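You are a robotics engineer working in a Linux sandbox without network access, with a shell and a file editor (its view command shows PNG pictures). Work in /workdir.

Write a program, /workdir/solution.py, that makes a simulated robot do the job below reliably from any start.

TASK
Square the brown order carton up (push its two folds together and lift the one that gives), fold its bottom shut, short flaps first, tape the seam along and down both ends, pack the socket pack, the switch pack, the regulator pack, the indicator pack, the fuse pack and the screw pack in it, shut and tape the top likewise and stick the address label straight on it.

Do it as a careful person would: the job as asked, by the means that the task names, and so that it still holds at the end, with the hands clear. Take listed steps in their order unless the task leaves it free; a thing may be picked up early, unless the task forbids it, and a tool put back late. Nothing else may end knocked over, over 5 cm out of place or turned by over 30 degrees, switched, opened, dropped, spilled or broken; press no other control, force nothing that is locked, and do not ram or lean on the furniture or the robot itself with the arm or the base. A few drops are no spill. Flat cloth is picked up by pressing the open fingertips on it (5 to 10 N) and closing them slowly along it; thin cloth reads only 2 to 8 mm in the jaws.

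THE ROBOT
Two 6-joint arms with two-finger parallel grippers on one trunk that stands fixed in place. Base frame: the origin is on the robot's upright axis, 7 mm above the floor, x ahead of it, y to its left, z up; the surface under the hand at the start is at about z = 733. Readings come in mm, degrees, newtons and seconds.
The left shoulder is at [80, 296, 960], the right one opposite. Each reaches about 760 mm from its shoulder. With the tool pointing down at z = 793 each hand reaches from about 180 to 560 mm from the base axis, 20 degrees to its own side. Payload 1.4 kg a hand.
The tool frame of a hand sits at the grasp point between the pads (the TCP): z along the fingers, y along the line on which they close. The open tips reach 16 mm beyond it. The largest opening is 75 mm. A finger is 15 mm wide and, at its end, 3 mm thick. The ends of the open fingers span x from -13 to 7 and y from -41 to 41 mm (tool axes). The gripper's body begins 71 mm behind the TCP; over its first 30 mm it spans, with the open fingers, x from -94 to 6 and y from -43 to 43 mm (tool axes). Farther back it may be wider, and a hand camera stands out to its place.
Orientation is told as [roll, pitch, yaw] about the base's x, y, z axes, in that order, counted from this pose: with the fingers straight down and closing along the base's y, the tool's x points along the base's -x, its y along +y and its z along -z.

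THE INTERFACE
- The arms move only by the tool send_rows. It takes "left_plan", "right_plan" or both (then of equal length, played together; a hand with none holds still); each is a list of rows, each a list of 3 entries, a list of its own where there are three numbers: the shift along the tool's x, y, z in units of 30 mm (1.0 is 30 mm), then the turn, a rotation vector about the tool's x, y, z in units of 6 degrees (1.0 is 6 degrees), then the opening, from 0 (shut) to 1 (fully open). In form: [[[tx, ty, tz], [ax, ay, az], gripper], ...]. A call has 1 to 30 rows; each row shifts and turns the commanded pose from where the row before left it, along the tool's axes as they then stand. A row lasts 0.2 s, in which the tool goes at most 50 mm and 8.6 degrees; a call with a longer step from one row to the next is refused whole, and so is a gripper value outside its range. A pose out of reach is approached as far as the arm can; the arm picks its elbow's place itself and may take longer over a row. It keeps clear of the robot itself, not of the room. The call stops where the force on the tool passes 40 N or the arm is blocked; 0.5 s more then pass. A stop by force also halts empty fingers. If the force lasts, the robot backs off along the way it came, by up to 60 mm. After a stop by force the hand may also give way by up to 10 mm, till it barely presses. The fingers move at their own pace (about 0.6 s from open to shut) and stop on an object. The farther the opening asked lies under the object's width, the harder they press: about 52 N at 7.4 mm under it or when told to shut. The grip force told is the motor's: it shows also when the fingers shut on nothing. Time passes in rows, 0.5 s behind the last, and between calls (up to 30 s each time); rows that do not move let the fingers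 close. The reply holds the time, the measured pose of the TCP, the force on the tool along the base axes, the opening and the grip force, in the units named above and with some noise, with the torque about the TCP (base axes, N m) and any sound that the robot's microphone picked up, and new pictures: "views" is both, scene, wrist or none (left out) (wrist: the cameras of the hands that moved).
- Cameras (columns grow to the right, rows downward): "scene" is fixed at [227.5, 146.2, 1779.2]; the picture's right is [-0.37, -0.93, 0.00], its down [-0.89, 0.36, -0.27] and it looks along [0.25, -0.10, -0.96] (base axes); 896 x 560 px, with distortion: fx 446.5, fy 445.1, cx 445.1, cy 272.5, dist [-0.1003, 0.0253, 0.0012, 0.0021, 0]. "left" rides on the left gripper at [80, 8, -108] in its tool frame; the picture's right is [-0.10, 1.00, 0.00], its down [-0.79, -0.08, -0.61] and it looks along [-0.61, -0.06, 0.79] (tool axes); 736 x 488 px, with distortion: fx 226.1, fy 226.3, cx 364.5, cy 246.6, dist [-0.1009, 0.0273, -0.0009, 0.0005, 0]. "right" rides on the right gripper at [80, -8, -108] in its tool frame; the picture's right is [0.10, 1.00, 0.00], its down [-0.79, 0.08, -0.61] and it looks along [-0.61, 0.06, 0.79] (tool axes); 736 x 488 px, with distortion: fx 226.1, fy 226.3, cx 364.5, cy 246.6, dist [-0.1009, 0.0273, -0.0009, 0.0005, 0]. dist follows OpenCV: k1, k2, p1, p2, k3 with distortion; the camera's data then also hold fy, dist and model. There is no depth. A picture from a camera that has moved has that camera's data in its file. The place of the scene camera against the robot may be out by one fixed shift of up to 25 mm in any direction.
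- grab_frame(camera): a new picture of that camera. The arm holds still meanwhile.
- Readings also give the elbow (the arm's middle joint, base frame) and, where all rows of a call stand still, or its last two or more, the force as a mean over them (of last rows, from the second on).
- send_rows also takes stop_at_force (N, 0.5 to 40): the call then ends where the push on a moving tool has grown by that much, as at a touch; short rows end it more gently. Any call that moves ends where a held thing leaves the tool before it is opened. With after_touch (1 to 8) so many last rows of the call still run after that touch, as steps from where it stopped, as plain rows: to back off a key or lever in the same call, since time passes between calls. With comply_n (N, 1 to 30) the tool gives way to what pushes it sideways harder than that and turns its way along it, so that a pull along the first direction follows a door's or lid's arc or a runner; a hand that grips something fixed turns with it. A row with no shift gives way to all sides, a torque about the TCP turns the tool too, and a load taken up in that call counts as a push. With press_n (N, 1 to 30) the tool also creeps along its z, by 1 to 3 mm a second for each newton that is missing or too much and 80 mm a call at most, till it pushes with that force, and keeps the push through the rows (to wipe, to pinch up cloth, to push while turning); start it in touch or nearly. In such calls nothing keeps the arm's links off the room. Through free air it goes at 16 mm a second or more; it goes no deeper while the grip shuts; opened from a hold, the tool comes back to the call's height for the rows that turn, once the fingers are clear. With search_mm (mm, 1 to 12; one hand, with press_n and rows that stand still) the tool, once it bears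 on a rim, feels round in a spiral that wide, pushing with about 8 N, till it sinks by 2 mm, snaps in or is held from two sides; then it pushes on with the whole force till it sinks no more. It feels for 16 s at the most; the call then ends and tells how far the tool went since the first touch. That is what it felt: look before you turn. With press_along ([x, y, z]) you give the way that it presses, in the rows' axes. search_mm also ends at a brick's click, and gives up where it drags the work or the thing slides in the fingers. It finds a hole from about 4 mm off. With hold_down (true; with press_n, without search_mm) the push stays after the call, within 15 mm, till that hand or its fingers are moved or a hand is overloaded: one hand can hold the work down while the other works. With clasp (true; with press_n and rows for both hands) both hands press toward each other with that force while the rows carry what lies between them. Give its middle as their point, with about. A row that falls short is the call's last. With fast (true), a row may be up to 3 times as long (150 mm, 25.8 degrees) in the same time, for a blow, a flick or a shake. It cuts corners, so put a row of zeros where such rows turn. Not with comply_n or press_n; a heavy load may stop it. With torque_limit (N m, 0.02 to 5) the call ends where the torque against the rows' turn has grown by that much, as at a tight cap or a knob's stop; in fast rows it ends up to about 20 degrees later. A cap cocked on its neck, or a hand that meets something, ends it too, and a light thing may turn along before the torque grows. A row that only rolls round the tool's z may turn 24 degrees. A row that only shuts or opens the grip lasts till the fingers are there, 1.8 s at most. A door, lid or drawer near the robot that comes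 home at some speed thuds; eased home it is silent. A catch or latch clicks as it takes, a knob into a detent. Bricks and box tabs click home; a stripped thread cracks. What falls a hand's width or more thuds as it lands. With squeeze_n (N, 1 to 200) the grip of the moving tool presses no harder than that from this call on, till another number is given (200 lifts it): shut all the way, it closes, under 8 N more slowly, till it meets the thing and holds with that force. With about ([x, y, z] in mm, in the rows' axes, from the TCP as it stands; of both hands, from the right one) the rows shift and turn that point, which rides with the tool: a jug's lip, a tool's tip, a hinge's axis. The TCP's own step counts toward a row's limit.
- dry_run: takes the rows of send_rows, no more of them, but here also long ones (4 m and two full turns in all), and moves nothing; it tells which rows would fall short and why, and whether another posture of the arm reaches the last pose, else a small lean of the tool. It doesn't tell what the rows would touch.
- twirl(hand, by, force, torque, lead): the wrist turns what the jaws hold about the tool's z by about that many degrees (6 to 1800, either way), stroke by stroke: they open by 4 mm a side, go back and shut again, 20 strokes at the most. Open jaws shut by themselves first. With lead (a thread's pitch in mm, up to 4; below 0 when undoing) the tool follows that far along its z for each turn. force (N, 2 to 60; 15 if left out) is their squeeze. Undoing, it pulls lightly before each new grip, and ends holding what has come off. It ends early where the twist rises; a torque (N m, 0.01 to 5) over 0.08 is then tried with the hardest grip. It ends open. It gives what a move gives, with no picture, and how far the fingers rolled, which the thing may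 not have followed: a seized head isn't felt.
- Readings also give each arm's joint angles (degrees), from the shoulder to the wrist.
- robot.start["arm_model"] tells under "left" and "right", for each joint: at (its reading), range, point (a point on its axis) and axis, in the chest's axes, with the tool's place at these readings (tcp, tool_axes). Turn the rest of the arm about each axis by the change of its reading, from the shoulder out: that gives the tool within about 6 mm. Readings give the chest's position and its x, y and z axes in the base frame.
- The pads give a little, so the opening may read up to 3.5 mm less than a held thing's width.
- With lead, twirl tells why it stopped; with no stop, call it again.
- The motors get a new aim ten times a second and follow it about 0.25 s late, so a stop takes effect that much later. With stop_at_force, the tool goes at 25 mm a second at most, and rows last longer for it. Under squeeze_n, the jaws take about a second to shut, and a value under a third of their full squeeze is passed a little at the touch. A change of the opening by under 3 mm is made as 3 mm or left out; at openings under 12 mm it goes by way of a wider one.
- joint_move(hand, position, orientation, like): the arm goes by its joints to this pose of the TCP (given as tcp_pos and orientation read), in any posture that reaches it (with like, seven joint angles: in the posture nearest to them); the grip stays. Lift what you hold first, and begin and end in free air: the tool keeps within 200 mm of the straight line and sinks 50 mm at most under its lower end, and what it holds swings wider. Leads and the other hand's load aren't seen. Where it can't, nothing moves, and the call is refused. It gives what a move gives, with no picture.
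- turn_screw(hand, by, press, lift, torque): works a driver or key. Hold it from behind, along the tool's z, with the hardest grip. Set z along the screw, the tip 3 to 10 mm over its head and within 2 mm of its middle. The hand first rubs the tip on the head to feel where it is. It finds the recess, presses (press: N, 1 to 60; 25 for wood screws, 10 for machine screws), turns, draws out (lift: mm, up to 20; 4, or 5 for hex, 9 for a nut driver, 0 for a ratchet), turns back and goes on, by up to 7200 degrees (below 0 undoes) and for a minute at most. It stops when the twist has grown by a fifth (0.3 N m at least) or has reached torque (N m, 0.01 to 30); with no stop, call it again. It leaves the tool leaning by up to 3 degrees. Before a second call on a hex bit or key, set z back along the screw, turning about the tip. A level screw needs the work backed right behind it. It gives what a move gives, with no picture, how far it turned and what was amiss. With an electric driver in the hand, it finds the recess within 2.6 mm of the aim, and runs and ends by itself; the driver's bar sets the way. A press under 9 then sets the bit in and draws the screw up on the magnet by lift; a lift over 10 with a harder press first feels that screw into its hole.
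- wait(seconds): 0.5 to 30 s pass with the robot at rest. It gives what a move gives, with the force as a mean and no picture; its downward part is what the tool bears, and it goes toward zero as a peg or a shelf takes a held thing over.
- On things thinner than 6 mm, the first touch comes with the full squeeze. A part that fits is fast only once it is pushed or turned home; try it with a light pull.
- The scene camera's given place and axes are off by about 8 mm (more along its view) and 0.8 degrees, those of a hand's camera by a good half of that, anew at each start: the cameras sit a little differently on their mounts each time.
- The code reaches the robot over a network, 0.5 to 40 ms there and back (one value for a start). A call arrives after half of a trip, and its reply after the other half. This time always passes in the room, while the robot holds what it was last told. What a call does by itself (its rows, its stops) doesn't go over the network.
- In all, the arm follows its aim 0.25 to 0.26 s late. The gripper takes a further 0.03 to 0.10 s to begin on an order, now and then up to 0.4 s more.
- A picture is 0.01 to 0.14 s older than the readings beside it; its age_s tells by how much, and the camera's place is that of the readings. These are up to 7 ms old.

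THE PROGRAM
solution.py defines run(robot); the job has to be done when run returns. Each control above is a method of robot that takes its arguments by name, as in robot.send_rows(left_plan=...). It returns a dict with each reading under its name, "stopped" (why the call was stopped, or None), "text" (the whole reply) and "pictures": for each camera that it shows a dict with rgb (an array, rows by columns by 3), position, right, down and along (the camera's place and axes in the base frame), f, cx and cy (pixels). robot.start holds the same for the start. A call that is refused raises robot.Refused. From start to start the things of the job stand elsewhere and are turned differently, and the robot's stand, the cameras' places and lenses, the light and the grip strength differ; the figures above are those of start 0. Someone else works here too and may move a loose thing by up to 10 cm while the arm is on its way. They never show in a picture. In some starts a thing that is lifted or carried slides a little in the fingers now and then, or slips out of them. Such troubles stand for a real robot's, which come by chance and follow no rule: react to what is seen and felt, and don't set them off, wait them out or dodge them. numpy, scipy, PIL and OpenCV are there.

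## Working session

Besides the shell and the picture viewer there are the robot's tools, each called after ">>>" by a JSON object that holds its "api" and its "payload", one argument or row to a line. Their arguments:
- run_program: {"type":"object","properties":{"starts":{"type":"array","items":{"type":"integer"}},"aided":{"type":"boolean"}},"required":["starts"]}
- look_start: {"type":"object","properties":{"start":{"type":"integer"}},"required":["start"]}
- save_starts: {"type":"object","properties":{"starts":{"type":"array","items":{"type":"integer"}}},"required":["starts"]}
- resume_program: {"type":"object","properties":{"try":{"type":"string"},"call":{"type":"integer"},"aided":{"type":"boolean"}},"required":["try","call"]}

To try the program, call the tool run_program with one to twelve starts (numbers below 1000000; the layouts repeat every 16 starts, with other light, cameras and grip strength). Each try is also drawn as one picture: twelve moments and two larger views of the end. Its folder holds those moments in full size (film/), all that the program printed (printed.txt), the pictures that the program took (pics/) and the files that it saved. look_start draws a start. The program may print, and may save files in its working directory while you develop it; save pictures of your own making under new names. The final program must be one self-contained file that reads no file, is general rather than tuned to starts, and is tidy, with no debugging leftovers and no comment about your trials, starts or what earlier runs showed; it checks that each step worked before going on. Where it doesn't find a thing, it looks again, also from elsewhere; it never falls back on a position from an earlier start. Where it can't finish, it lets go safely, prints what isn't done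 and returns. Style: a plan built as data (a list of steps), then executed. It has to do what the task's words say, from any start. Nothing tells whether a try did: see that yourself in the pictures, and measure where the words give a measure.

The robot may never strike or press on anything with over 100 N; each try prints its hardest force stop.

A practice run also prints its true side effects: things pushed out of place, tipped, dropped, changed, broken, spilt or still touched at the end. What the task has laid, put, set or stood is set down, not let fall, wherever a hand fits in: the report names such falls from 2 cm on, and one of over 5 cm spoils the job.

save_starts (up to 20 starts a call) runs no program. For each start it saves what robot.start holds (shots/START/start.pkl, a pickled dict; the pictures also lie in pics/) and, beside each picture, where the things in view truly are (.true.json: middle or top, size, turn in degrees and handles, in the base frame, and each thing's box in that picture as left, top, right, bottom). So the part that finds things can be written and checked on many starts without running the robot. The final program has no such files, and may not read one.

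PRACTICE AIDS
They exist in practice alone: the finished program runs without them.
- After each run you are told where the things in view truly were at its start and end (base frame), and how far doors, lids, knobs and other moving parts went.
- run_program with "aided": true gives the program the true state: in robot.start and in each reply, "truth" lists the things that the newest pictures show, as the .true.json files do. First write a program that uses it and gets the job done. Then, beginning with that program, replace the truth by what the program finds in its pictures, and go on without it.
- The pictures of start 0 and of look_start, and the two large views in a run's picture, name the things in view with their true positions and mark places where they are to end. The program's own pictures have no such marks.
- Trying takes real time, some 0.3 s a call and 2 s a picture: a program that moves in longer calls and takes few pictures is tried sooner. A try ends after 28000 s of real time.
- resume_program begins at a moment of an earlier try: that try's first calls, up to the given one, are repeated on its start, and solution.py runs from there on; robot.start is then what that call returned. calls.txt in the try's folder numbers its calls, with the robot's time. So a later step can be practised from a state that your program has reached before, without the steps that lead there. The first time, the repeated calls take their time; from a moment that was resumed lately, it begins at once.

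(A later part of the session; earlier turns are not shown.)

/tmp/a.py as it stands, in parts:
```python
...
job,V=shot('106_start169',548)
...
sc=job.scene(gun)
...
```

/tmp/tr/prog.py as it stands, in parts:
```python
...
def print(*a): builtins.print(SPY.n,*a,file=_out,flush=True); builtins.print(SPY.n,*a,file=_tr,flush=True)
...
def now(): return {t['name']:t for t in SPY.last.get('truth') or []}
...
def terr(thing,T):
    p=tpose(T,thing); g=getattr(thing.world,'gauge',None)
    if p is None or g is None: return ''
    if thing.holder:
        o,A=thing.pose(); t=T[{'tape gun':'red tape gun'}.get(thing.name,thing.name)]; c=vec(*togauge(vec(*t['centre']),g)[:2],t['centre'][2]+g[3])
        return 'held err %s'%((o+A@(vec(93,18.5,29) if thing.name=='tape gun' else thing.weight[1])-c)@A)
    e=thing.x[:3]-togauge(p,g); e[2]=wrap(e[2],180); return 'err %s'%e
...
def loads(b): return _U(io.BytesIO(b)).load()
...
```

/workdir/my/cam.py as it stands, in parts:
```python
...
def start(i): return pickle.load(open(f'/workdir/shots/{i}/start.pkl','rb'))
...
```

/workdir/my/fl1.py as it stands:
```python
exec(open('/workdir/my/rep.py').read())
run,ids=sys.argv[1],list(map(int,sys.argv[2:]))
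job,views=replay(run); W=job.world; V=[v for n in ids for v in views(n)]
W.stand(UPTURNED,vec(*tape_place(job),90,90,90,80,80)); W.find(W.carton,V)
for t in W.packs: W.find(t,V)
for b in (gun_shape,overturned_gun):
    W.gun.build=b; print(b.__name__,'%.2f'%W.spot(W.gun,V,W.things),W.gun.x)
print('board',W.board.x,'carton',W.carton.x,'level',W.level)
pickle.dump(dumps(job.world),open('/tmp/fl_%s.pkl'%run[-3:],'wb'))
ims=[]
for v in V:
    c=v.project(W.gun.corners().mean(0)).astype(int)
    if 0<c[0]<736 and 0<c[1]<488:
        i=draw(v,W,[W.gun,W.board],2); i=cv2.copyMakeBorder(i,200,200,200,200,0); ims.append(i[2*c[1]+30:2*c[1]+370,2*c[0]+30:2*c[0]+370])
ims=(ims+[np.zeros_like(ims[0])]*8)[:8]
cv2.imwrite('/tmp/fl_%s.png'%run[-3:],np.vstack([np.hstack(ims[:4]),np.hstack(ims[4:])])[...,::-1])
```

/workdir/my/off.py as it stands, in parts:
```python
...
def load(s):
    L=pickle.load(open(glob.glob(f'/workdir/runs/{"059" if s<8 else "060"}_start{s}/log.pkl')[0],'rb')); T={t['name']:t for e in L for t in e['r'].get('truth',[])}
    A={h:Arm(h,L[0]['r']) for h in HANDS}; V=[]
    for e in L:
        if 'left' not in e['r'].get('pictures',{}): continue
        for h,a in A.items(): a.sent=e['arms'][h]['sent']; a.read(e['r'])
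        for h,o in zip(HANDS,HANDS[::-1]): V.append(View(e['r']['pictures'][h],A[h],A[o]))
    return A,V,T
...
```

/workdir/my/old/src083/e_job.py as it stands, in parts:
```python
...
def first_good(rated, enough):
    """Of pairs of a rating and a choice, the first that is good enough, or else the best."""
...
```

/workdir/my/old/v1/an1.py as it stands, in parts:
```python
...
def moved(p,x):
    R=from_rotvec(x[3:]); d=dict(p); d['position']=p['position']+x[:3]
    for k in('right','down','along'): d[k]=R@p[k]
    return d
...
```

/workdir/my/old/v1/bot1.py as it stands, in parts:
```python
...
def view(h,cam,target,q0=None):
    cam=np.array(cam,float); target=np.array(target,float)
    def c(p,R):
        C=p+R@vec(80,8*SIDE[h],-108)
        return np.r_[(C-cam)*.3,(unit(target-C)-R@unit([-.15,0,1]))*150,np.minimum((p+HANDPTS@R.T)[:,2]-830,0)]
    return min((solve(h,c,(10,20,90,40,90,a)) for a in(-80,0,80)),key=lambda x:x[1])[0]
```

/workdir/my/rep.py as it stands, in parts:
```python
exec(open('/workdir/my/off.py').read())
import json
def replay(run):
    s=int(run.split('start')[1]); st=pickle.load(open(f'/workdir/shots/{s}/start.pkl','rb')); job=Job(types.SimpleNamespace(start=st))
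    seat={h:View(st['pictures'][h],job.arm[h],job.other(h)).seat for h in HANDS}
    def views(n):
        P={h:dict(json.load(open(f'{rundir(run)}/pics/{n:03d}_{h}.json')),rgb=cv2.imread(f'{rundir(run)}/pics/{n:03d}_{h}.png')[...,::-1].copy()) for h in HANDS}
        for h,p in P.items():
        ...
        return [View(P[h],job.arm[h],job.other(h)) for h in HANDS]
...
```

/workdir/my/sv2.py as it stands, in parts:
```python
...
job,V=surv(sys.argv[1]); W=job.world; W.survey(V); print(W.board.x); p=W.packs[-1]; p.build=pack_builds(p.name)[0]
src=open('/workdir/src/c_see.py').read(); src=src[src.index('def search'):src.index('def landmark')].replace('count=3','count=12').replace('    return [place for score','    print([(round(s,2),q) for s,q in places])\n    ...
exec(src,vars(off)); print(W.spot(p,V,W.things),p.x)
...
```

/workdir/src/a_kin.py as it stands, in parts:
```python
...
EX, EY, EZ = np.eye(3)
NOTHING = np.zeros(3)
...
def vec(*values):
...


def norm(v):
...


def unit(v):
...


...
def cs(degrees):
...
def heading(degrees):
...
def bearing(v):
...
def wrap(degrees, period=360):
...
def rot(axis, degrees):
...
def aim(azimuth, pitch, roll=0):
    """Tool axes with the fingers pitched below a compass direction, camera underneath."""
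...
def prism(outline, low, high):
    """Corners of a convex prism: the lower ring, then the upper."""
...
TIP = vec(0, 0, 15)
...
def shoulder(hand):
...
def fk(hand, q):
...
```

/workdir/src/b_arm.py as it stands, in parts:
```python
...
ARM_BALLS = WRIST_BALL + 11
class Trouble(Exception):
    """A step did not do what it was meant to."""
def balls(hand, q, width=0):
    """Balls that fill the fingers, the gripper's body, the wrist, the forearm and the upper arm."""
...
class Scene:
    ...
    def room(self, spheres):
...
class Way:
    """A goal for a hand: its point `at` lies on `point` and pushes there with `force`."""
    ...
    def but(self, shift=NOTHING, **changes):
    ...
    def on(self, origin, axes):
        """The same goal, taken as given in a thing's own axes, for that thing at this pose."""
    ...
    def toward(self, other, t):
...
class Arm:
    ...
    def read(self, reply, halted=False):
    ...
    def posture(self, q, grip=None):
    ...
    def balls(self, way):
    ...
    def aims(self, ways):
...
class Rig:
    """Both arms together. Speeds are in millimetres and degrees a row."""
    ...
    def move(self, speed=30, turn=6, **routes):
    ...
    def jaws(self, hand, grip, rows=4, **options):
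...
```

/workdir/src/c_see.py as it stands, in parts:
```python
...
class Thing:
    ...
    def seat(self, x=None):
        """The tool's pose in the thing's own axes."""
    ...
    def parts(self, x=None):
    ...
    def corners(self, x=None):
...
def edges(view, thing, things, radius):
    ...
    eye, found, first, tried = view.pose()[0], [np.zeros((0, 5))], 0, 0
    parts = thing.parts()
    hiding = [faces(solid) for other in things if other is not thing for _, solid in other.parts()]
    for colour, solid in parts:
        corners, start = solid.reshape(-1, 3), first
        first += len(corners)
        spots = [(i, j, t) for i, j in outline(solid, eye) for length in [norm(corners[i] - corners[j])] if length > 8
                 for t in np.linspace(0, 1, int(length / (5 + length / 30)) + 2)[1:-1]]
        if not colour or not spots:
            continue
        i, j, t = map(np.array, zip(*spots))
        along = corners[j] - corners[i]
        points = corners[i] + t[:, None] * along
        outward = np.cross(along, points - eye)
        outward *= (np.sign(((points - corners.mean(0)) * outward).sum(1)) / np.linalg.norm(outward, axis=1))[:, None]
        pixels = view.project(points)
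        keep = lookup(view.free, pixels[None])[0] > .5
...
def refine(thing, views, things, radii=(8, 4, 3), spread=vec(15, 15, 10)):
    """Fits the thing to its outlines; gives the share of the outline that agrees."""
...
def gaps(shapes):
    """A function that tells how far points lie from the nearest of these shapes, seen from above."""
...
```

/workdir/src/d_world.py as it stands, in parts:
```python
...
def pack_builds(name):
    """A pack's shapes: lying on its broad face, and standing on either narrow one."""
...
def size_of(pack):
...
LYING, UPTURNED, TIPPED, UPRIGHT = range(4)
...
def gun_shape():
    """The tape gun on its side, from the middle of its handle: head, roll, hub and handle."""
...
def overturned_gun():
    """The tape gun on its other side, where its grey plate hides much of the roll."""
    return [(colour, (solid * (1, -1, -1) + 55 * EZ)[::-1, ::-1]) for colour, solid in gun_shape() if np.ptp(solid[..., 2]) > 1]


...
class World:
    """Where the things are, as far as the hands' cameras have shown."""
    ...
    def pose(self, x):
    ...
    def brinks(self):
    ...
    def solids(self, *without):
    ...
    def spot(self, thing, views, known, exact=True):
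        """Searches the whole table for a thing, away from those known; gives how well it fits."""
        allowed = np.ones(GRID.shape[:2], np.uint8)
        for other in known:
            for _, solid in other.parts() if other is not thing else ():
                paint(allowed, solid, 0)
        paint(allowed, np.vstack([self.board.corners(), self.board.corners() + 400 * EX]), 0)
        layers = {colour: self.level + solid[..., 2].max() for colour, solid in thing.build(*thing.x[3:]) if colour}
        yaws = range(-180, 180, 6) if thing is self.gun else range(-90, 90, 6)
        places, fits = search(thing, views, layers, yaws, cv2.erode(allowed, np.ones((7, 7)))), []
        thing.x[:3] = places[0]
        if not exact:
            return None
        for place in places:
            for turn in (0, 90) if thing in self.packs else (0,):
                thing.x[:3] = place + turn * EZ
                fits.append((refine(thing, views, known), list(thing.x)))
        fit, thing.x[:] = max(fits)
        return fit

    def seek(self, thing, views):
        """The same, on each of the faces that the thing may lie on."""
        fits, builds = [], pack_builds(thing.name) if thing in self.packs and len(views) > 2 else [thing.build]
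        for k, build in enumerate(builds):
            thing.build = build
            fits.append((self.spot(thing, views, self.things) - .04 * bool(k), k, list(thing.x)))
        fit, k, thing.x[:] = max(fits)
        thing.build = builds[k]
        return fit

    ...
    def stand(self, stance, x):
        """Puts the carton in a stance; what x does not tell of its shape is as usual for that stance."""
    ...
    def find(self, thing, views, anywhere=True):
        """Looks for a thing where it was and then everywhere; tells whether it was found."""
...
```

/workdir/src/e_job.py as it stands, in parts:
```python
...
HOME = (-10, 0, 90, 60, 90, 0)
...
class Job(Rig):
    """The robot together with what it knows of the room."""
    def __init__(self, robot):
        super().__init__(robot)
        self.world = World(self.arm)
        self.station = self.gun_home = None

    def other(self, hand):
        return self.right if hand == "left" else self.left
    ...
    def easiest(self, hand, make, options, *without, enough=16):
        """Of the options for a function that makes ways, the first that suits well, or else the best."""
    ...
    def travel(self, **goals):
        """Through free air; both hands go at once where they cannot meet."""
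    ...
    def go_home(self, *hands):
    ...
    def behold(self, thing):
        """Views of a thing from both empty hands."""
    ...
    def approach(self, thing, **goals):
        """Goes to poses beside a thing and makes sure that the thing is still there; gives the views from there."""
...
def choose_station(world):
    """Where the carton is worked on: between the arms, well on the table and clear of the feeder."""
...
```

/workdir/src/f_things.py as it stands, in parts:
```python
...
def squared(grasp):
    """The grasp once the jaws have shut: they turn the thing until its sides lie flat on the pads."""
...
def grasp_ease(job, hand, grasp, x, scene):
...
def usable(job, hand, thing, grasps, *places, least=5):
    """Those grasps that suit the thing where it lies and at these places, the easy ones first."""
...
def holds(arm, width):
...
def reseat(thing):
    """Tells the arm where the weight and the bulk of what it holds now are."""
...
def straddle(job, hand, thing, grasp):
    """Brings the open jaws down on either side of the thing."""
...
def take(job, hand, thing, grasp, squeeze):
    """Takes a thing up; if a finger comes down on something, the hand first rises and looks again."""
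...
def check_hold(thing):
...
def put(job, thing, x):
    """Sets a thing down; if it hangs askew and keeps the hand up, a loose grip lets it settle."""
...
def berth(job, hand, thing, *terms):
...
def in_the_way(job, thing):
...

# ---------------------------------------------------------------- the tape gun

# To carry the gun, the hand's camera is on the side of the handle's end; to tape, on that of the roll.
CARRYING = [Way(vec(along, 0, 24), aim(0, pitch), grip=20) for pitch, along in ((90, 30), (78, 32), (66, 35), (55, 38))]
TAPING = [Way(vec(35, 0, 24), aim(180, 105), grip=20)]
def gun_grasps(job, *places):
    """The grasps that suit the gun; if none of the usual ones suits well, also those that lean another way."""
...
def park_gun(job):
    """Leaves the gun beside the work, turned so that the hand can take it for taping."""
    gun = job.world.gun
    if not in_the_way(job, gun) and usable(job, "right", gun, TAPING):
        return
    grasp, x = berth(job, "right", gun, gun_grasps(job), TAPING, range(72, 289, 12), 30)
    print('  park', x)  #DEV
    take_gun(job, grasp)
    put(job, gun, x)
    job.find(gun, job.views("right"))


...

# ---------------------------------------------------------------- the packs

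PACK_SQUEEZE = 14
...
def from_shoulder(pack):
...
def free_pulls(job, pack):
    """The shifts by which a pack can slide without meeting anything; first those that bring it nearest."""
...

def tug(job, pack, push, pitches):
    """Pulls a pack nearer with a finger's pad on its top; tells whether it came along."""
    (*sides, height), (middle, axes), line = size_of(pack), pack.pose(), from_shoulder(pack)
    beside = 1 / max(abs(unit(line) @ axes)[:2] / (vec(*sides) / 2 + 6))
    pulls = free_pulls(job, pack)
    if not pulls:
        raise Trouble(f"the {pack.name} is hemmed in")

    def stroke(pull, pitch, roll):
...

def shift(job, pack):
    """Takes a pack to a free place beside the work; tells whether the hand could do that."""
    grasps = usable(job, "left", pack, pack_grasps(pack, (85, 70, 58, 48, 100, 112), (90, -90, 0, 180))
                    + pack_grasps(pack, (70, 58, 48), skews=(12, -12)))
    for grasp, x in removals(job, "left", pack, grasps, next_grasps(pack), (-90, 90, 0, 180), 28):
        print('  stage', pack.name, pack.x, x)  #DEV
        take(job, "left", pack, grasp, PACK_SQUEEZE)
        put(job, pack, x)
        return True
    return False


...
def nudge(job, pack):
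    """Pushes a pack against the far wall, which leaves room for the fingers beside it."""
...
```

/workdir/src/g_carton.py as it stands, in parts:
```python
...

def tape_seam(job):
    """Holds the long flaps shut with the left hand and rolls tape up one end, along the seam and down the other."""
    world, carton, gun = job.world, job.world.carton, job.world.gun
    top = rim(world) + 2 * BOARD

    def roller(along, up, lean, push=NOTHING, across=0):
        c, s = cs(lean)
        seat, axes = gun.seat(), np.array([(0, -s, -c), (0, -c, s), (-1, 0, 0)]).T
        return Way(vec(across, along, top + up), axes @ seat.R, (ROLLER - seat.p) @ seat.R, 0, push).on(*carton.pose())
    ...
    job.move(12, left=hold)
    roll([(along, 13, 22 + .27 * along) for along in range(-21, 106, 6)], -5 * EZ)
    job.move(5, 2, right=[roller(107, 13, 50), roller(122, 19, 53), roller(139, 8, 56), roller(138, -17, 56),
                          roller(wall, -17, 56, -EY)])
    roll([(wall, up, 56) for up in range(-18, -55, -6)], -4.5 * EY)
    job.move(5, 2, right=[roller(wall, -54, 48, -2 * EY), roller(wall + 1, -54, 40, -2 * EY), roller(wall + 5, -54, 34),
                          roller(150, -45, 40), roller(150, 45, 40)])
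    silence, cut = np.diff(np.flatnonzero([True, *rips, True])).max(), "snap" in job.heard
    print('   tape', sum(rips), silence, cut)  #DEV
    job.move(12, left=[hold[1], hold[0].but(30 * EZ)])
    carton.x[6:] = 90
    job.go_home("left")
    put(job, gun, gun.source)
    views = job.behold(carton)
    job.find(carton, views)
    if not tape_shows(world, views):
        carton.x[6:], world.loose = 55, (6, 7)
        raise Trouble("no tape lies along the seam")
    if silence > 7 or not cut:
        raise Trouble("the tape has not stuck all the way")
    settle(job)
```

View /workdir/my/m2.png

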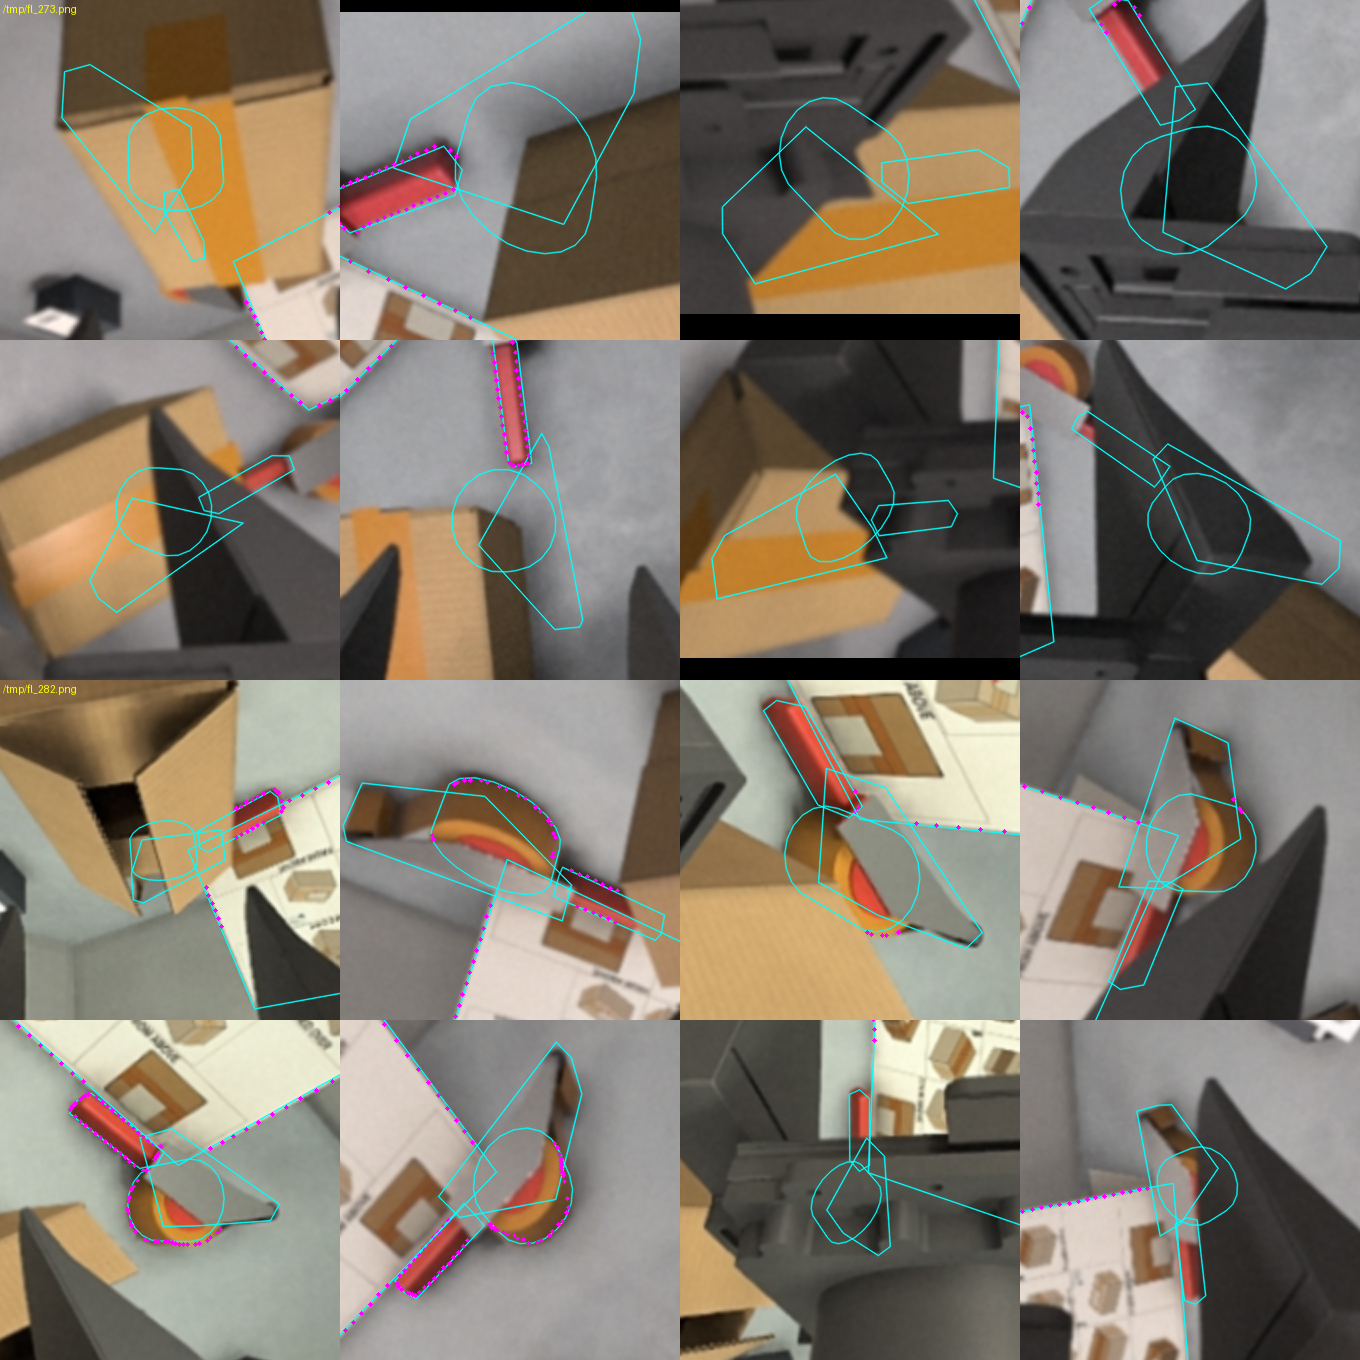

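```bash
cd /workdir && python3 - <<'E'
def sub(p,*pairs):
    s=open(p).read()
    for a,b in pairs:
        assert s.count(a)==1,(p,a,s.count(a)); s=s.replace(a,b)
    open(p,'w').write(s)
sub('src/c_see.py',('if not colour or not spots:','if colour not in view.mask or not spots:'))
sub('src/d_world.py',
('''    return [(colour, (solid * (1, -1, -1) + 55 * EZ)[::-1, ::-1]) for colour, solid in gun_shape() if np.ptp(solid[..., 2]) > 1]
''','''    head, roll, _, handle = gun_shape()
    plate = "grey", prism([(55, -30), (240, -42), (240, -25), (175, 28), (58, 28)], 0, 2)
    return [(colour, (solid * (1, -1, -1) + 55 * EZ)[::-1, ::-1]) for colour, solid in (head, roll, plate, handle)]
'''),
('thing.build(*thing.x[3:]) if colour}','thing.build(*thing.x[3:]) if colour in self.limits}'),
('''            for turn in (0, 90) if thing in self.packs else (0,):''','''            for turn in (0, 90) if thing in self.packs else (0, 180) if thing is self.gun else (0,):'''),
('''        fits, builds = [], pack_builds(thing.name) if thing in self.packs and len(views) > 2 else [thing.build]
''','''        fits, builds = [], [thing.build]
        if len(views) > 2 and thing is not self.feeder:
            builds = [gun_shape, overturned_gun] if thing is self.gun else pack_builds(thing.name)
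'''))
sub('src/e_job.py',('''        self.station = self.gun_home = None
''','''        self.station = self.gun_home = None
        self.taped = False
'''))
sub('src/g_carton.py',
('def tape_seam(job):','def roll_tape(job):'),
('''    print('   tape', sum(rips), silence, cut)  #DEV
    job.move(12, left=[hold[1], hold[0].but(30 * EZ)])
    carton.x[6:] = 90
    job.go_home("left")
    put(job, gun, gun.source)
    views = job.behold(carton)
    job.find(carton, views)
''','''    print('   tape', sum(rips), silence, cut)  #DEV
    job.taped, carton.x[6:] = cut and silence <= 7, 90
    job.move(12, left=[hold[1], hold[0].but(30 * EZ)])
    job.go_home("left")
    put(job, gun, gun.source)


def tape_seam(job):
    """Lays the tape, unless an earlier attempt came as far as cutting it, and looks at it."""
    world, carton = job.world, job.world.carton
    if job.taped:
        park_gun(job)
    else:
        roll_tape(job)
    views = job.behold(carton)
    job.find(carton, views)
    stuck, job.taped = job.taped, False
'''),
('    if silence > 7 or not cut:','    if not stuck:'))
s=open('src/f_things.py').read()
a,b=s.index('def tug(job'),s.index('def shift(job')
s=s[:a]+'''def tug(job, pack, *manner):
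    (*sides, height), (middle, axes), pulls = size_of(pack), pack.pose(), free_pulls(job, pack)
    if not pulls:
        raise Trouble(f"the {pack.name} is hemmed in")
    beside = 1 / max(abs(unit(from_shoulder(pack)) @ axes)[:2] / (vec(*sides) / 2 + 6))
    return drag(job, "left", pack, middle + height * EZ, beside, pulls[:15], *manner)


def draw_in(job, pack):
    if not any(tug(job, pack, *manner) for manner in ((3.5, (80, 75, 60, 50, 38, 32)), (5, (38, 32, 60)), (6, (32, 38, 75)))):
        raise Trouble(f"the {pack.name} does not come along")


'''+s[b:]
open('src/f_things.py','w').write(s)
sub('src/f_things.py',
('''# ---------------------------------------------------------------- the tape gun
''','''def nudge(job, hand, thing, ways, outcome):
    """Moves a thing on the table by a stroke of the fingers, and finds it again; tells whether it has moved."""
    if min(map(job.arm[hand].slack, ways)) < -10:
        raise Trouble(f"the {thing.name} is out of reach")
    before = thing.pose()[0]
    job.approach(thing, **{hand: ways[0].but(grip=75)})
    ways = [way.but(thing.pose()[0] - before) for way in ways]
    job.travel(**{hand: ways[0]})
    job.move(10, **{hand: ways[1:]})
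    thing.x += outcome
    job.jaws(hand, 75)
    job.find(thing, job.views(hand))
    return norm(thing.pose()[0] - before) > 15


def drag(job, hand, thing, middle, beside, pulls, push, pitches):
    """Pulls a thing nearer with a finger's pad near the middle of its top."""
    line, height = unit((middle - shoulder(hand)) * (1, 1, 0)), middle[2] - job.world.level

    def stroke(pull, pitch, roll):
        """Flat fingers bear with a pad only when they are open, the lower one beside the thing."""
        R, (c, s) = aim(bearing(line), pitch, roll), cs(pitch)
        grip = (height - 6) / c if pitch < 50 else 0
        spot = middle + 2 * EZ + ((grip * s - beside) * line if grip else 6 * unit(pull))
        top = Way(spot, R, TIP + np.sign(R[2, 1]) * grip / 2 * EY, grip)
        force = push * (unit(pull) / 3 - EZ)
        return [top.but(40 * EZ - 30 * line), top.but(10 * EZ), top, top.but(force=-push * EZ),
                top.but(pull / 8, force=force), top.but(pull, force=force), top.but(pull), top.but(pull + 45 * EZ)]

    ways = job.easiest(hand, stroke, [(pull, pitch, roll) for pull in pulls for pitch in pitches
                                      for roll in ((90, -90) if pitch < 80 else (0,))], enough=12)
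    return nudge(job, hand, thing, ways, ways[-2].point - ways[2].point)


# ---------------------------------------------------------------- the tape gun
'''),
('''    gun = job.world.gun
    if not in_the_way(job, gun) and usable''','''    gun = job.world.gun
    retrieve_gun(job)
    if not in_the_way(job, gun) and usable'''),
('''    gun = job.world.gun
    if not usable(job, "right", gun, gun_grasps(job, job.gun_home)):''','''    gun = job.world.gun
    retrieve_gun(job)
    if not usable(job, "right", gun, gun_grasps(job, job.gun_home)):'''),
('''# ---------------------------------------------------------------- the packs
''','''# ---------------------------------------------------------------- a tape gun that has fallen

# Held this near its end, the handle can swing through between the fingers.
PIVOT = vec(-8, 0, 22)


def righting(job, x):
    """How easy it is to take an overturned gun at that place and to raise it until the hand is level;
    and the grasp and the ways for that."""
    scene, (origin, axes) = job.scene(job.world.gun), job.world.pose(x)
    top = origin + axes @ PIVOT + 275 * EZ
    outward = bearing(top - shoulder("right"))
    level = Way(top, aim(outward + np.clip(wrap(x[2] - outward), -30, 30), 12), grip=0)

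    def rated(lean, pitch, later):
        grasp = Way(PIVOT, rot(EX, lean) @ aim(0, pitch), grip=20)
        ways = [squared(grasp).on(origin, axes).but(60 * EZ, grip=0), Way(top, aim(x[2], later), grip=0), level]
        ease = grasp_ease(job, "right", grasp, x, scene)
        between = [a.toward(b, t) for a, b in zip(ways, ways[1:]) for t in (0, .5, 1)]
        return ease if ease < 0 else min(ease, job.ease("right", between, scene)), (grasp, ways)

    return first_good(itertools.starmap(rated, itertools.product((0, 15, -15), (78, 90, 66, 55, 46), (12, 50, 80))), 8)


def right_gun(job):
    """Raises the gun by its handle in loose jaws, so that it swings over; then sets it down on its other side."""
    arm, gun, (grasp, ways) = job.right, job.world.gun, righting(job, job.world.gun.x)[1]
    seats = [Way(PIVOT, aim(180, pitch), grip=20) for pitch in (105, 93, 117, 129)]
    straddle(job, "right", gun, grasp)
    job.jaws("right", 0, 8, squeeze_n=14)
    if not holds(arm, grasp.grip + 4):
        raise Trouble(f"the jaws closed to {arm.width:.0f} mm on the {gun.name}")
    job.move(10, 3, right=[way.but(force=gun.weight[0] * EZ) for way in ways])
    job.jaws("right", 0, 6, squeeze_n=200)
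    gun.build, gun.holder, gun.source = gun_shape, arm, gun.x
    views = job.views("right")

    def rated(seat):
        gun.grasp, gun.x = seat, np.zeros(3)
        return refine(gun, views, job.world.things, (20, 14, 8, 4), vec(12, 12, 8)), gun.seat().but(grip=20)

    (fit, gun.grasp), gun.x = first_good(map(rated, seats), 1), np.zeros(3)
    print('  !swung %.2f' % fit, gun.grasp.p, bearing((-gun.grasp.R[0, 2], -gun.grasp.R[2, 2])), arm.width, terr(gun, now()))  #DEV
    gun.grasp = gun.grasp if fit > .15 else seats[0]
    reseat(gun)
    check_hold(gun)
    _, gun.source = berth(job, "right", gun, [gun.grasp], TAPING, range(72, 289, 12), 30)
    put(job, gun, gun.source)
    job.find(gun, job.views("right"))


def roll_middle(gun, x):
    return next(solid for colour, solid in gun.parts(x) if colour == "amber")[1].mean(0)


def swung(gun, x, turn):
    """The gun's place after a turn about its roll."""
    middle = roll_middle(gun, x)
    return vec(*(middle + rot(EZ, turn) @ (x - middle))[:2], x[2] + turn)


def swing_stroke(job, turn):
    """A finger's stroke that pushes the handle round."""
    gun, side = job.world.gun, np.sign(turn)

    def stroke(pitch, roll):
        def way(t, off):
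            origin, axes = job.world.pose(swung(gun, gun.x, t * turn))
            point = origin + axes @ (-15, side * off, 22)
            return Way(point, aim(bearing(point - shoulder("right")), pitch, roll), TIP, 0)

        ways = [way(0, 48), *(way(t, 18) for t in np.linspace(0, 1, 7)), way(1, 40)]
        return [ways[0].but(55 * EZ), *ways, ways[-1].but(55 * EZ)]

    return job.easiest("right", stroke, itertools.product((80, 65, 52, 42), (0, 90, -90)), gun, enough=10)


def coax_gun(job):
    """Pulls the gun by its roll or pushes its handle round, towards a place where the handle is easy to take."""
    world, gun = job.world, job.world.gun
    gap, scene = gaps([*world.solids(gun), *world.brinks()]), job.scene(gun)
    needed, plans = np.minimum(8, gap(gun.corners())), []
    pulls = [far * heading(azimuth) for far in (40, 80, 120) for azimuth in range(0, 360, 20)]

    def clear(x):
        return (gap(gun.corners(x)) >= needed).all()

    for pull in [NOTHING] + [pull for pull in pulls if all(clear(gun.x + t * pull) for t in (.25, .5, .75, 1))]:
        for turns in (range(0, 181, 15), range(-15, -181, -15)):
            for turn in itertools.takewhile(lambda turn: clear(swung(gun, gun.x + pull, turn)), turns):
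                x = swung(gun, gun.x + pull, turn)
                line = (x - shoulder("right"))[:2]
                cost = max(70, abs(norm(line) - 400)) + max(25, abs(wrap(x[2] - bearing(line)))) + .2 * norm(pull)
                plans += [(cost + .1 * abs(turn), pull, turn, x)] * bool(turn or pull.any())

    def rated(cost, pull, turn, x):
        if not pull.any() and job.ease("right", swing_stroke(job, turn), scene) < 0:
            return -np.inf, None
        easy = max(grasp_ease(job, "right", grasp.but(-40 * EX), x, scene) for grasp in CARRYING) > 8
        return 0 if easy else -cost, (pull, turn)

    _, plan = first_good(itertools.starmap(rated, sorted(plans, key=lambda plan: plan[0])[:50]), 0)
    if plan is None:
        raise Trouble(f"the {gun.name} is hemmed in")
    pull, turn = plan
    print('  !coax', gun.x, pull, turn)  #DEV
    if pull.any():
        drag(job, "right", gun, roll_middle(gun, gun.x), 60, [pull], 13, (80, 60, 38, 32))
    else:
        nudge(job, "right", gun, swing_stroke(job, turn), swung(gun, gun.x, turn) - gun.x)


def retrieve_gun(job):
    """Sees to it that the gun lies roll up where the hand can take it."""
    gun = job.world.gun
    for _ in range(6):
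        if gun.build is gun_shape and gun_grasps(job):
            return
        if gun.build is overturned_gun and righting(job, gun.x)[0] > 0:
            right_gun(job)
        else:
            coax_gun(job)
    raise Trouble(f"the {gun.name} cannot be taken up")


# ---------------------------------------------------------------- the packs
'''))
E
sed -n '/^def colours/,/^def /p' src/c_see.py | head -16; sed -n '/def balance/,/^$/p' src/c_see.py; cat my/x_low.py; sed -n 1,200p my/mock.py | cut -c1-220 | head -50
```

```text
def colours(shift=0.0, card=.4):
    """Lowest and highest hue, saturation and brightness (the table's is 1), for the packs' shift of hue
    and the carton's saturation."""
    return {"brown": ((20, .55 * card, .22), (46, card + .25, 9)),
            "green": ((90, .28, .15), (150, 1, 9)),
            "yellow": ((39 + shift / 2, 1.1 * card, .18), (64, 1, 9)),
            "orange": ((11 + shift, 1.22 * card, .16), (32 + shift, 1, 9)),
            "red": ((-24, .38, .15), (11 + shift, 1, 9)),
            "navy": ((185, .11, .1), (245, .7, 1)),
            "pale": ((-40, 0, .15), (320, .55 * card, 9)),
            "scarlet": ((-22, .3, .15), (15, 1, 9)),
            "amber": ((17, card + .1, .15), (42, 1, 9))}


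def lookup(image, pixels):
    def balance(self, grey, limits):
        self.grey = grey
        hsv = hue_image(self.rgb / 255 / grey)
        self.mask = {colour: cv2.inRange(hsv, *span) & self.free for colour, span in limits.items()}
        self.mask["white"] = (np.clip(160 * (hsv[..., 2] * (1 - hsv[..., 1]) - .3), 0, 255)).astype(np.uint8) & self.free

def _carry(job,hand,goal,old=carry):
    f=job.world.feeder; f.build=lambda:[(None,block(-33,85,-60,60,0,20))]
    try: return old(job,hand,goal)
    finally: f.build=feeder_shape
carry=_carry
"""Flow mock: beliefs are true, arms follow their goals."""
import sys,os,pickle,resource,time
src=open(os.environ.get('PROG','/workdir/solution.py')).read()
for L in [int(a) for a in sys.argv[1:]]:
    os.makedirs(f'/tmp/mock{L}',exist_ok=True); os.chdir(f'/tmp/mock{L}')
    exec(compile(src,os.environ.get('PROG','/workdir/solution.py'),'exec')); STATES=[]; TRIES=1; VERBOSE=os.environ.get('V')
    def to_rpy(R): M=R@DOWN; return [bearing((M[2,2],M[2,1])),-math.degrees(math.asin(np.clip(M[2,0],-1,1))),bearing(M[:,0])]
    class Mock:
        class Refused(Exception): pass
        def __init__(s): s.start=pickle.load(open(f'/workdir/shots/{L}/start.pkl','rb')); s.r=dict(s.start,stopped=None,text='',pictures={}); s.r.pop('truth',0); s.start=dict(s.r)
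        def send_rows(s,**k):
            for h,a in SPY.job.arm.items():
                for t,r,g in k.get(h+'_plan',[]):
                    assert np.linalg.norm(t)*30<=50 and np.linalg.norm(r)*6<=8.6; s.r[h+'_grip_width']=g*75
                if h+'_plan' in k:
                    q=a.q_goal+(ik(h,*a.sent)-a.q_goal)*FLEX/(1+FLEX); p,R=fk(h,q)
                    if h=='right' and norm(a.goal.force)>14: p=p+10*unit(a.goal.force)
                    s.r[h+'_tcp_pos'],s.r[h+'_orientation']=p.tolist(),to_rpy(R); n=len(k[h+'_plan'])
            return s.wait(.2*n+.5)
        def wait(s,seconds): s.r['time']+=seconds; SPY.job.heard='rip,'*18+'snap'; return dict(s.r)
        def joint_move(s,**k): return s.wait(1)
    def _survey(W,views):
        W.level,X,tr,W.board.x,W.corner=pickle.load(open(f'/tmp/cal{L}.pkl','rb'))
        for t,x in zip(W.things,X): t.x=x
        for a,x in zip(W.arms.values(),tr): a.trim=x
    World.survey=_survey; World.find=lambda *a,**k:True; World.balance=lambda s,v:v; holds=lambda *a:True; refine=lambda *a,**k:1; note=lambda *a:0; cover=lambda *a,**k:0; lies_inside=lambda *a:True; _offs=itertools.cycl
    Job.shoot=lambda s,*h:(s.pictures(h),list(h))[1]; World.tell_stance=lambda s,v:0
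    if os.path.exists('/workdir/my/mockx.py'): exec(open('/workdir/my/mockx.py').read())
    def _play(job,paths,old=Rig.play,**k):
        if SPY.step:
            W=job.world; S={'body':Scene([BODY]),'wall':Scene(W.solids()[:1]),'table':Scene([W.tabletop(0,900,-1700,0,-60,0)]),**{t.name:Scene([s for _,s in t.parts()]) for t in W.things+[W.board] if not t.holder and not
            for i in range(max(map(len,paths.values()))):
                B={h:a.balls(paths[h][min(i,len(paths[h])-1)] if h in paths else a.goal) for h,a in job.arm.items()}
                v={'hands':apart(*B.values())-10}
                for h in paths:
                    w=paths[h][min(i,len(paths[h])-1)]; q=job.arm[h].joints(w); v[h[0]+'-guard']=job.arm[h].leeway(q+job.arm[h].strain(q,w),w.grip)
                    for n,sc in S.items():
                        if sc.room(B[h][4:ARM_BALLS])<2: j=min(range(4,ARM_BALLS),key=lambda j:sc.room(B[h][j:j+1])); v[f'{h[0]}{j}-{n}']=sc.room(B[h][j:j+1])
                for n,x in v.items(): worst[n]=min(worst.get(n,99),x)
            bad={n:round(x) for n,x in worst.items() if x<2 and n not in('r6-tape gun','r7-tape gun','l4-carton')}
            seen=job.__dict__.setdefault('bad',{}); bad={n:x for n,x in bad.items() if x<seen.get((SPY.step,n),9)-2}; seen.update({(SPY.step,n):x for n,x in bad.items()})
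            if bad: print('  !near',*['%s %d'%k for k in sorted(bad.items(),key=lambda k:k[1])[:3]])
        return old(job,paths,**k)
    Rig.play=_play
    try: run(Mock())
    finally:
        step=''; builtins.print('--- layout',L); shown=0
        for l in open('out.txt'):
            l=l.rstrip().split(' ',1)[1]
```

```bash
cd /workdir && export OMP_NUM_THREADS=1; (timeout 300 python3 my/fl1.py 126_start273 441 443 445 447 & timeout 300 python3 my/fl1.py 126_start282 279 281 283 285; wait) 2>&1 | grep -v "   see"
cat > my/fl2.py <<'E'
exec(open('/workdir/my/off.py').read())
def setup(s):
    job=Job(types.SimpleNamespace(start=pickle.load(open(f'/workdir/shots/{s}/start.pkl','rb')))); W0=loads(pickle.load(open(f'/tmp/fl_{s}.pkl','rb'))); W=job.world
    W.level,W.board.x,W.corner=W0.level,W0.board.x,W0.corner; W.stand(UPTURNED,W0.carton.x)
    for a,b in zip(W.things[1:],W0.things[1:]): a.x=b.x
    for a,b in zip(W.arms.values(),W0.arms.values()): a.trim=b.trim
    W.gun.build=overturned_gun; job.station=choose_station(W)
    for a in job.arm.values(): a.goal=a.posture(HOME,75); a.q=a.q_goal=np.array(HOME,float)
    return job
def _play(job,paths,**k):
    for h,p in paths.items():
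        a=job.arm[h]; a.aims(p); a.q=a.q_goal; a.sent=fk(h,a.q); sc=job.scene(job.world.gun)
        for w in p:
            if w.grip is not None: a.grip=a.width=w.grip
        r=min(sc.room(a.balls(w)[4:ARM_BALLS]) for w in p)
        if r<0: print('  !near',round(r))
Rig.play=_play; World.find=lambda *a,**k:True; Job.views=lambda *a:[1]; holds=lambda *a:True; refine=lambda *a,**k:1
import builtins
def print(*a): builtins.print(*a,end='')
s=int(sys.argv[1]); rng=np.random.default_rng(s)
for k in range(int(sys.argv[2])):
    job=setup(s); W=job.world; g=W.gun; gap=gaps([*W.solids(g),*W.brinks()])
    for _ in range(200*bool(k)):
        yaw=rng.uniform(-180,180); g.x=vec(*(vec(rng.uniform(520,740),rng.uniform(-400,-120),0)-115*heading(yaw))[:2],yaw); g.build=(gun_shape,overturned_gun)[k%2]
        if gap(g.corners()).min()>0: break
    t=time.time(); print(s,k,g.build.__name__[:4],g.x)
    try: park_gun(job); print(' OK')
    except Trouble as e: print(' FAIL',e)
    builtins.print(' %.0fs'%(time.time()-t),flush=True)
E
(timeout 200 python3 my/fl2.py 273 14 > /tmp/a.txt 2>&1 & timeout 200 python3 my/fl2.py 282 14 > /tmp/b.txt 2>&1; wait); cat /tmp/a.txt /tmp/b.txt | sed 's/   took tape gun miss \[[^]]*\] width [0-9.]*//g; s/   down \[[^]]*\]//g; s/  */ /g; s/!swung 1.00 \[-8 0 22\] [0-9.]* [0-9]*/SWUNG/' | cut -c1-260
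```

```text
gun_shape 0.24 [599 -214 -47]
overturned_gun 0.47 [609 -205 -30]
board [753 -34 0] carton [456 -11 57 90 90 90 80 80] level 747.7824838654722
gun_shape 0.28 [729 -73 -106]
overturned_gun 0.60 [740 -75 -88]
board [773 18 -0] carton [435 -11 57 89 90 90 80 80] level 739.0826646640986
273 0 over [609 -205 -30] !coax [609 -205 -30] [-80 0 0] 15Traceback (most recent call last):
 File "/workdir/my/fl2.py", line 27, in <module>
 try: park_gun(job); print(' OK')
 ~~~~~~~~^^^^^
 File "/workdir/src/f_things.py", line 211, in park_gun
 retrieve_gun(job)
 ~~~~~~~~~~~~^^^^^
 File "/workdir/src/f_things.py", line 367, in retrieve_gun
 coax_gun(job)
 ~~~~~~~~^^^^^
 File "/workdir/src/f_things.py", line 353, in coax_gun
 drag(job, "right", gun, roll_middle(gun, gun.x), 60, [pull], 13, (80, 60, 38, 32))
 ~~~~^^^^^^^^^^^^^^^^^^^^^^^^^^^^^^^^^^^^^^^^^^^^^^^^^^^^^^^^^^^^^^^^^^^^^^^^^^^^^^
 File "/workdir/src/f_things.py", line 189, in drag
 return nudge(job, hand, thing, ways, ways[-2].point - ways[2].point)
TypeError: nudge() takes 2 positional arguments but 5 were given
282 0 over [740 -75 -88] !coax [740 -75 -88] [-92 -77 0] 75Traceback (most recent call last):
 File "/workdir/my/fl2.py", line 27, in <module>
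 try: park_gun(job); print(' OK')
 ~~~~~~~~^^^^^
 File "/workdir/src/f_things.py", line 211, in park_gun
 retrieve_gun(job)
 ~~~~~~~~~~~~^^^^^
 File "/workdir/src/f_things.py", line 367, in retrieve_gun
 coax_gun(job)
 ~~~~~~~~^^^^^
 File "/workdir/src/f_things.py", line 353, in coax_gun
 drag(job, "right", gun, roll_middle(gun, gun.x), 60, [pull], 13, (80, 60, 38, 32))
 ~~~~^^^^^^^^^^^^^^^^^^^^^^^^^^^^^^^^^^^^^^^^^^^^^^^^^^^^^^^^^^^^^^^^^^^^^^^^^^^^^^
 File "/workdir/src/f_things.py", line 189, in drag
 return nudge(job, hand, thing, ways, ways[-2].point - ways[2].point)
TypeError: nudge() takes 2 positional arguments but 5 were given
```

```bash
cd /workdir && export OMP_NUM_THREADS=1; sed -i 's/def nudge(job, hand, thing, ways, outcome)/def budge(job, hand, thing, ways, outcome)/; s/return nudge(job, hand, thing, ways/return budge(job, hand, thing, ways/; s/nudge(job, "right", gun/budge(job, "right", gun/' src/f_things.py; cat src/*.py | grep -oE "^(def|class) \w+|^[A-Z_]+ =" | sort | uniq -d
cat > my/fl.sh <<'E'
export OMP_NUM_THREADS=1; cd /workdir
(timeout 200 python3 my/fl2.py 273 $1 > /tmp/a.txt 2>&1 & timeout 200 python3 my/fl2.py 282 $1 > /tmp/b.txt 2>&1; wait); cat /tmp/a.txt /tmp/b.txt | sed 's/   took tape gun miss \[[^]]*\] width [0-9.]*//g; s/   down \[[^]]*\]//g; s/  */ /g; s/!swung 1.00 \[-8 0 22\] [0-9.]* [0-9]*/SWUNG/; s/!coax \[[^]]*\]/c/g; s/park \[[^]]*\]/park/' | cut -c1-200
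E
bash my/fl.sh 14
```

```text
273 0 over [609 -205 -30] c [-80 0 0] 15 SWUNG OK 1s
273 1 over [614 -271 -34] SWUNG OK 0s
273 2 gun_ [617 -346 0] park OK 0s
273 3 over [796 -417 155] c [-38 14 0] -135 !ease right -133 c [-7 39 0] -135 !ease right -123 c [7 39 0] -135 !ease right -130 c [-7 39 0] -135 !ease right -125 !ease right -125 c [-20 -35 0] -135 c 
273 4 gun_ [581 -198 -70] park !leaning [0 26 -97] OK 1s
273 5 over [581 -104 -97] c [21 -118 0] 75 c [0 0 0] 75 SWUNG OK 2s
273 6 gun_ [437 -315 -6] park OK 0s
273 7 over [627 -151 -118] c [14 -79 0] 105 !ease right 4 c [0 0 0] 105 !ease right 4 !near 0 SWUNG OK 2s
273 8 gun_ [642 -371 83] c [-31 26 0] -60 park !leaning [57 -21 -79] OK 1s
273 9 over [742 -224 119] c [-60 -104 0] -90 !ease right -8 !route right -31 (0, 15, 1) [16, -4] [647 -117 839] FAIL the right hand has no free way 3s
273 10 gun_ [601 -416 86] park !leaning [26 -25 -93] OK 0s
273 11 over [611 -355 91] c [0 0 0] -75 SWUNG OK 1s
273 12 gun_ [642 -167 -93] park !leaning [0 26 -97] OK 1s
273 13 over [647 -267 88] c [-40 -69 0] -60 !ease right 5 !route right 0 (0, 1) [16, 5] [644 -152 839] !route right 4 (0, 1) [5, 5] [644 -152 839] c [0 0 0] -60 SWUNG OK 1s
282 0 over [740 -75 -88] c [-92 -77 0] 75 !ease right -10 !ease right -8 !ease right -7 c [-38 -14 0] 75 !ease right -7 !ease right -9 !ease right -9 c [40 0 0] 75 !ease right -1 !ease right 1 c [0 0 
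282 1 over [477 -279 45] SWUNG OK 0s
282 2 gun_ [711 -96 -134] c [-14 -79 0] 120 !ease right -16 !ease right -11 !ease right -14 c [-38 -14 0] 120 !ease right -8 !ease right -4 !ease right -5 c [40 0 0] 120 !ease right -11 !ease right -1
282 3 over [687 -219 -116] !ease right 7 c [0 0 0] 105 !ease right 7 SWUNG OK 1s
282 4 gun_ [434 -265 -38] park OK 0s
282 5 over [778 -321 137] c [-40 0 0] -120 !ease right -110 c [-20 35 0] -105 c [0 0 0] -105 SWUNG OK 2s
282 6 gun_ [647 -186 -139] c [-20 -35 0] 120 c [0 0 0] 120 park OK 2s
282 7 over [792 -304 -152] c [-31 26 0] 135 !ease right -130 !ease right -130 !ease right -130 c [-38 14 0] 135 !ease right -13 !ease right -9 !ease right -14 c [-38 -14 0] 135 !ease right -1 !ease ri
282 8 gun_ [739 -251 157] !ease right -100 !ease right -100 !ease right -100 c [20 35 0] -135 !ease right -134 !ease right -134 !ease right -134 c [-31 -26 0] -135 c [0 0 0] -135 park OK 2s
282 9 over [847 -346 171] c [-75 27 0] -150 !ease right -128 !ease right -128 !ease right -128 c [7 39 0] -150 !ease right -137 !ease right -137 c [-7 39 0] -150 !ease right -135 !ease right -135 !eas
282 10 gun_ [672 -317 78] c [-61 51 0] -45 !ease right -14 !near -18 !near -1 park !leaning [57 -21 -79] OK 1s
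282 11 over [483 -238 53] SWUNG OK 0s
282 12 gun_ [728 -330 -177] c [0 0 0] 150 !near -3 park OK 1s
282 13 over [789 -344 130] c [-75 27 0] -105 !ease right -7 !near -7 !near -7 c [0 0 0] -105 !route right -3 (0, 14, 1) [-10, 10] [760 -298 816] SWUNG OK 4s
```

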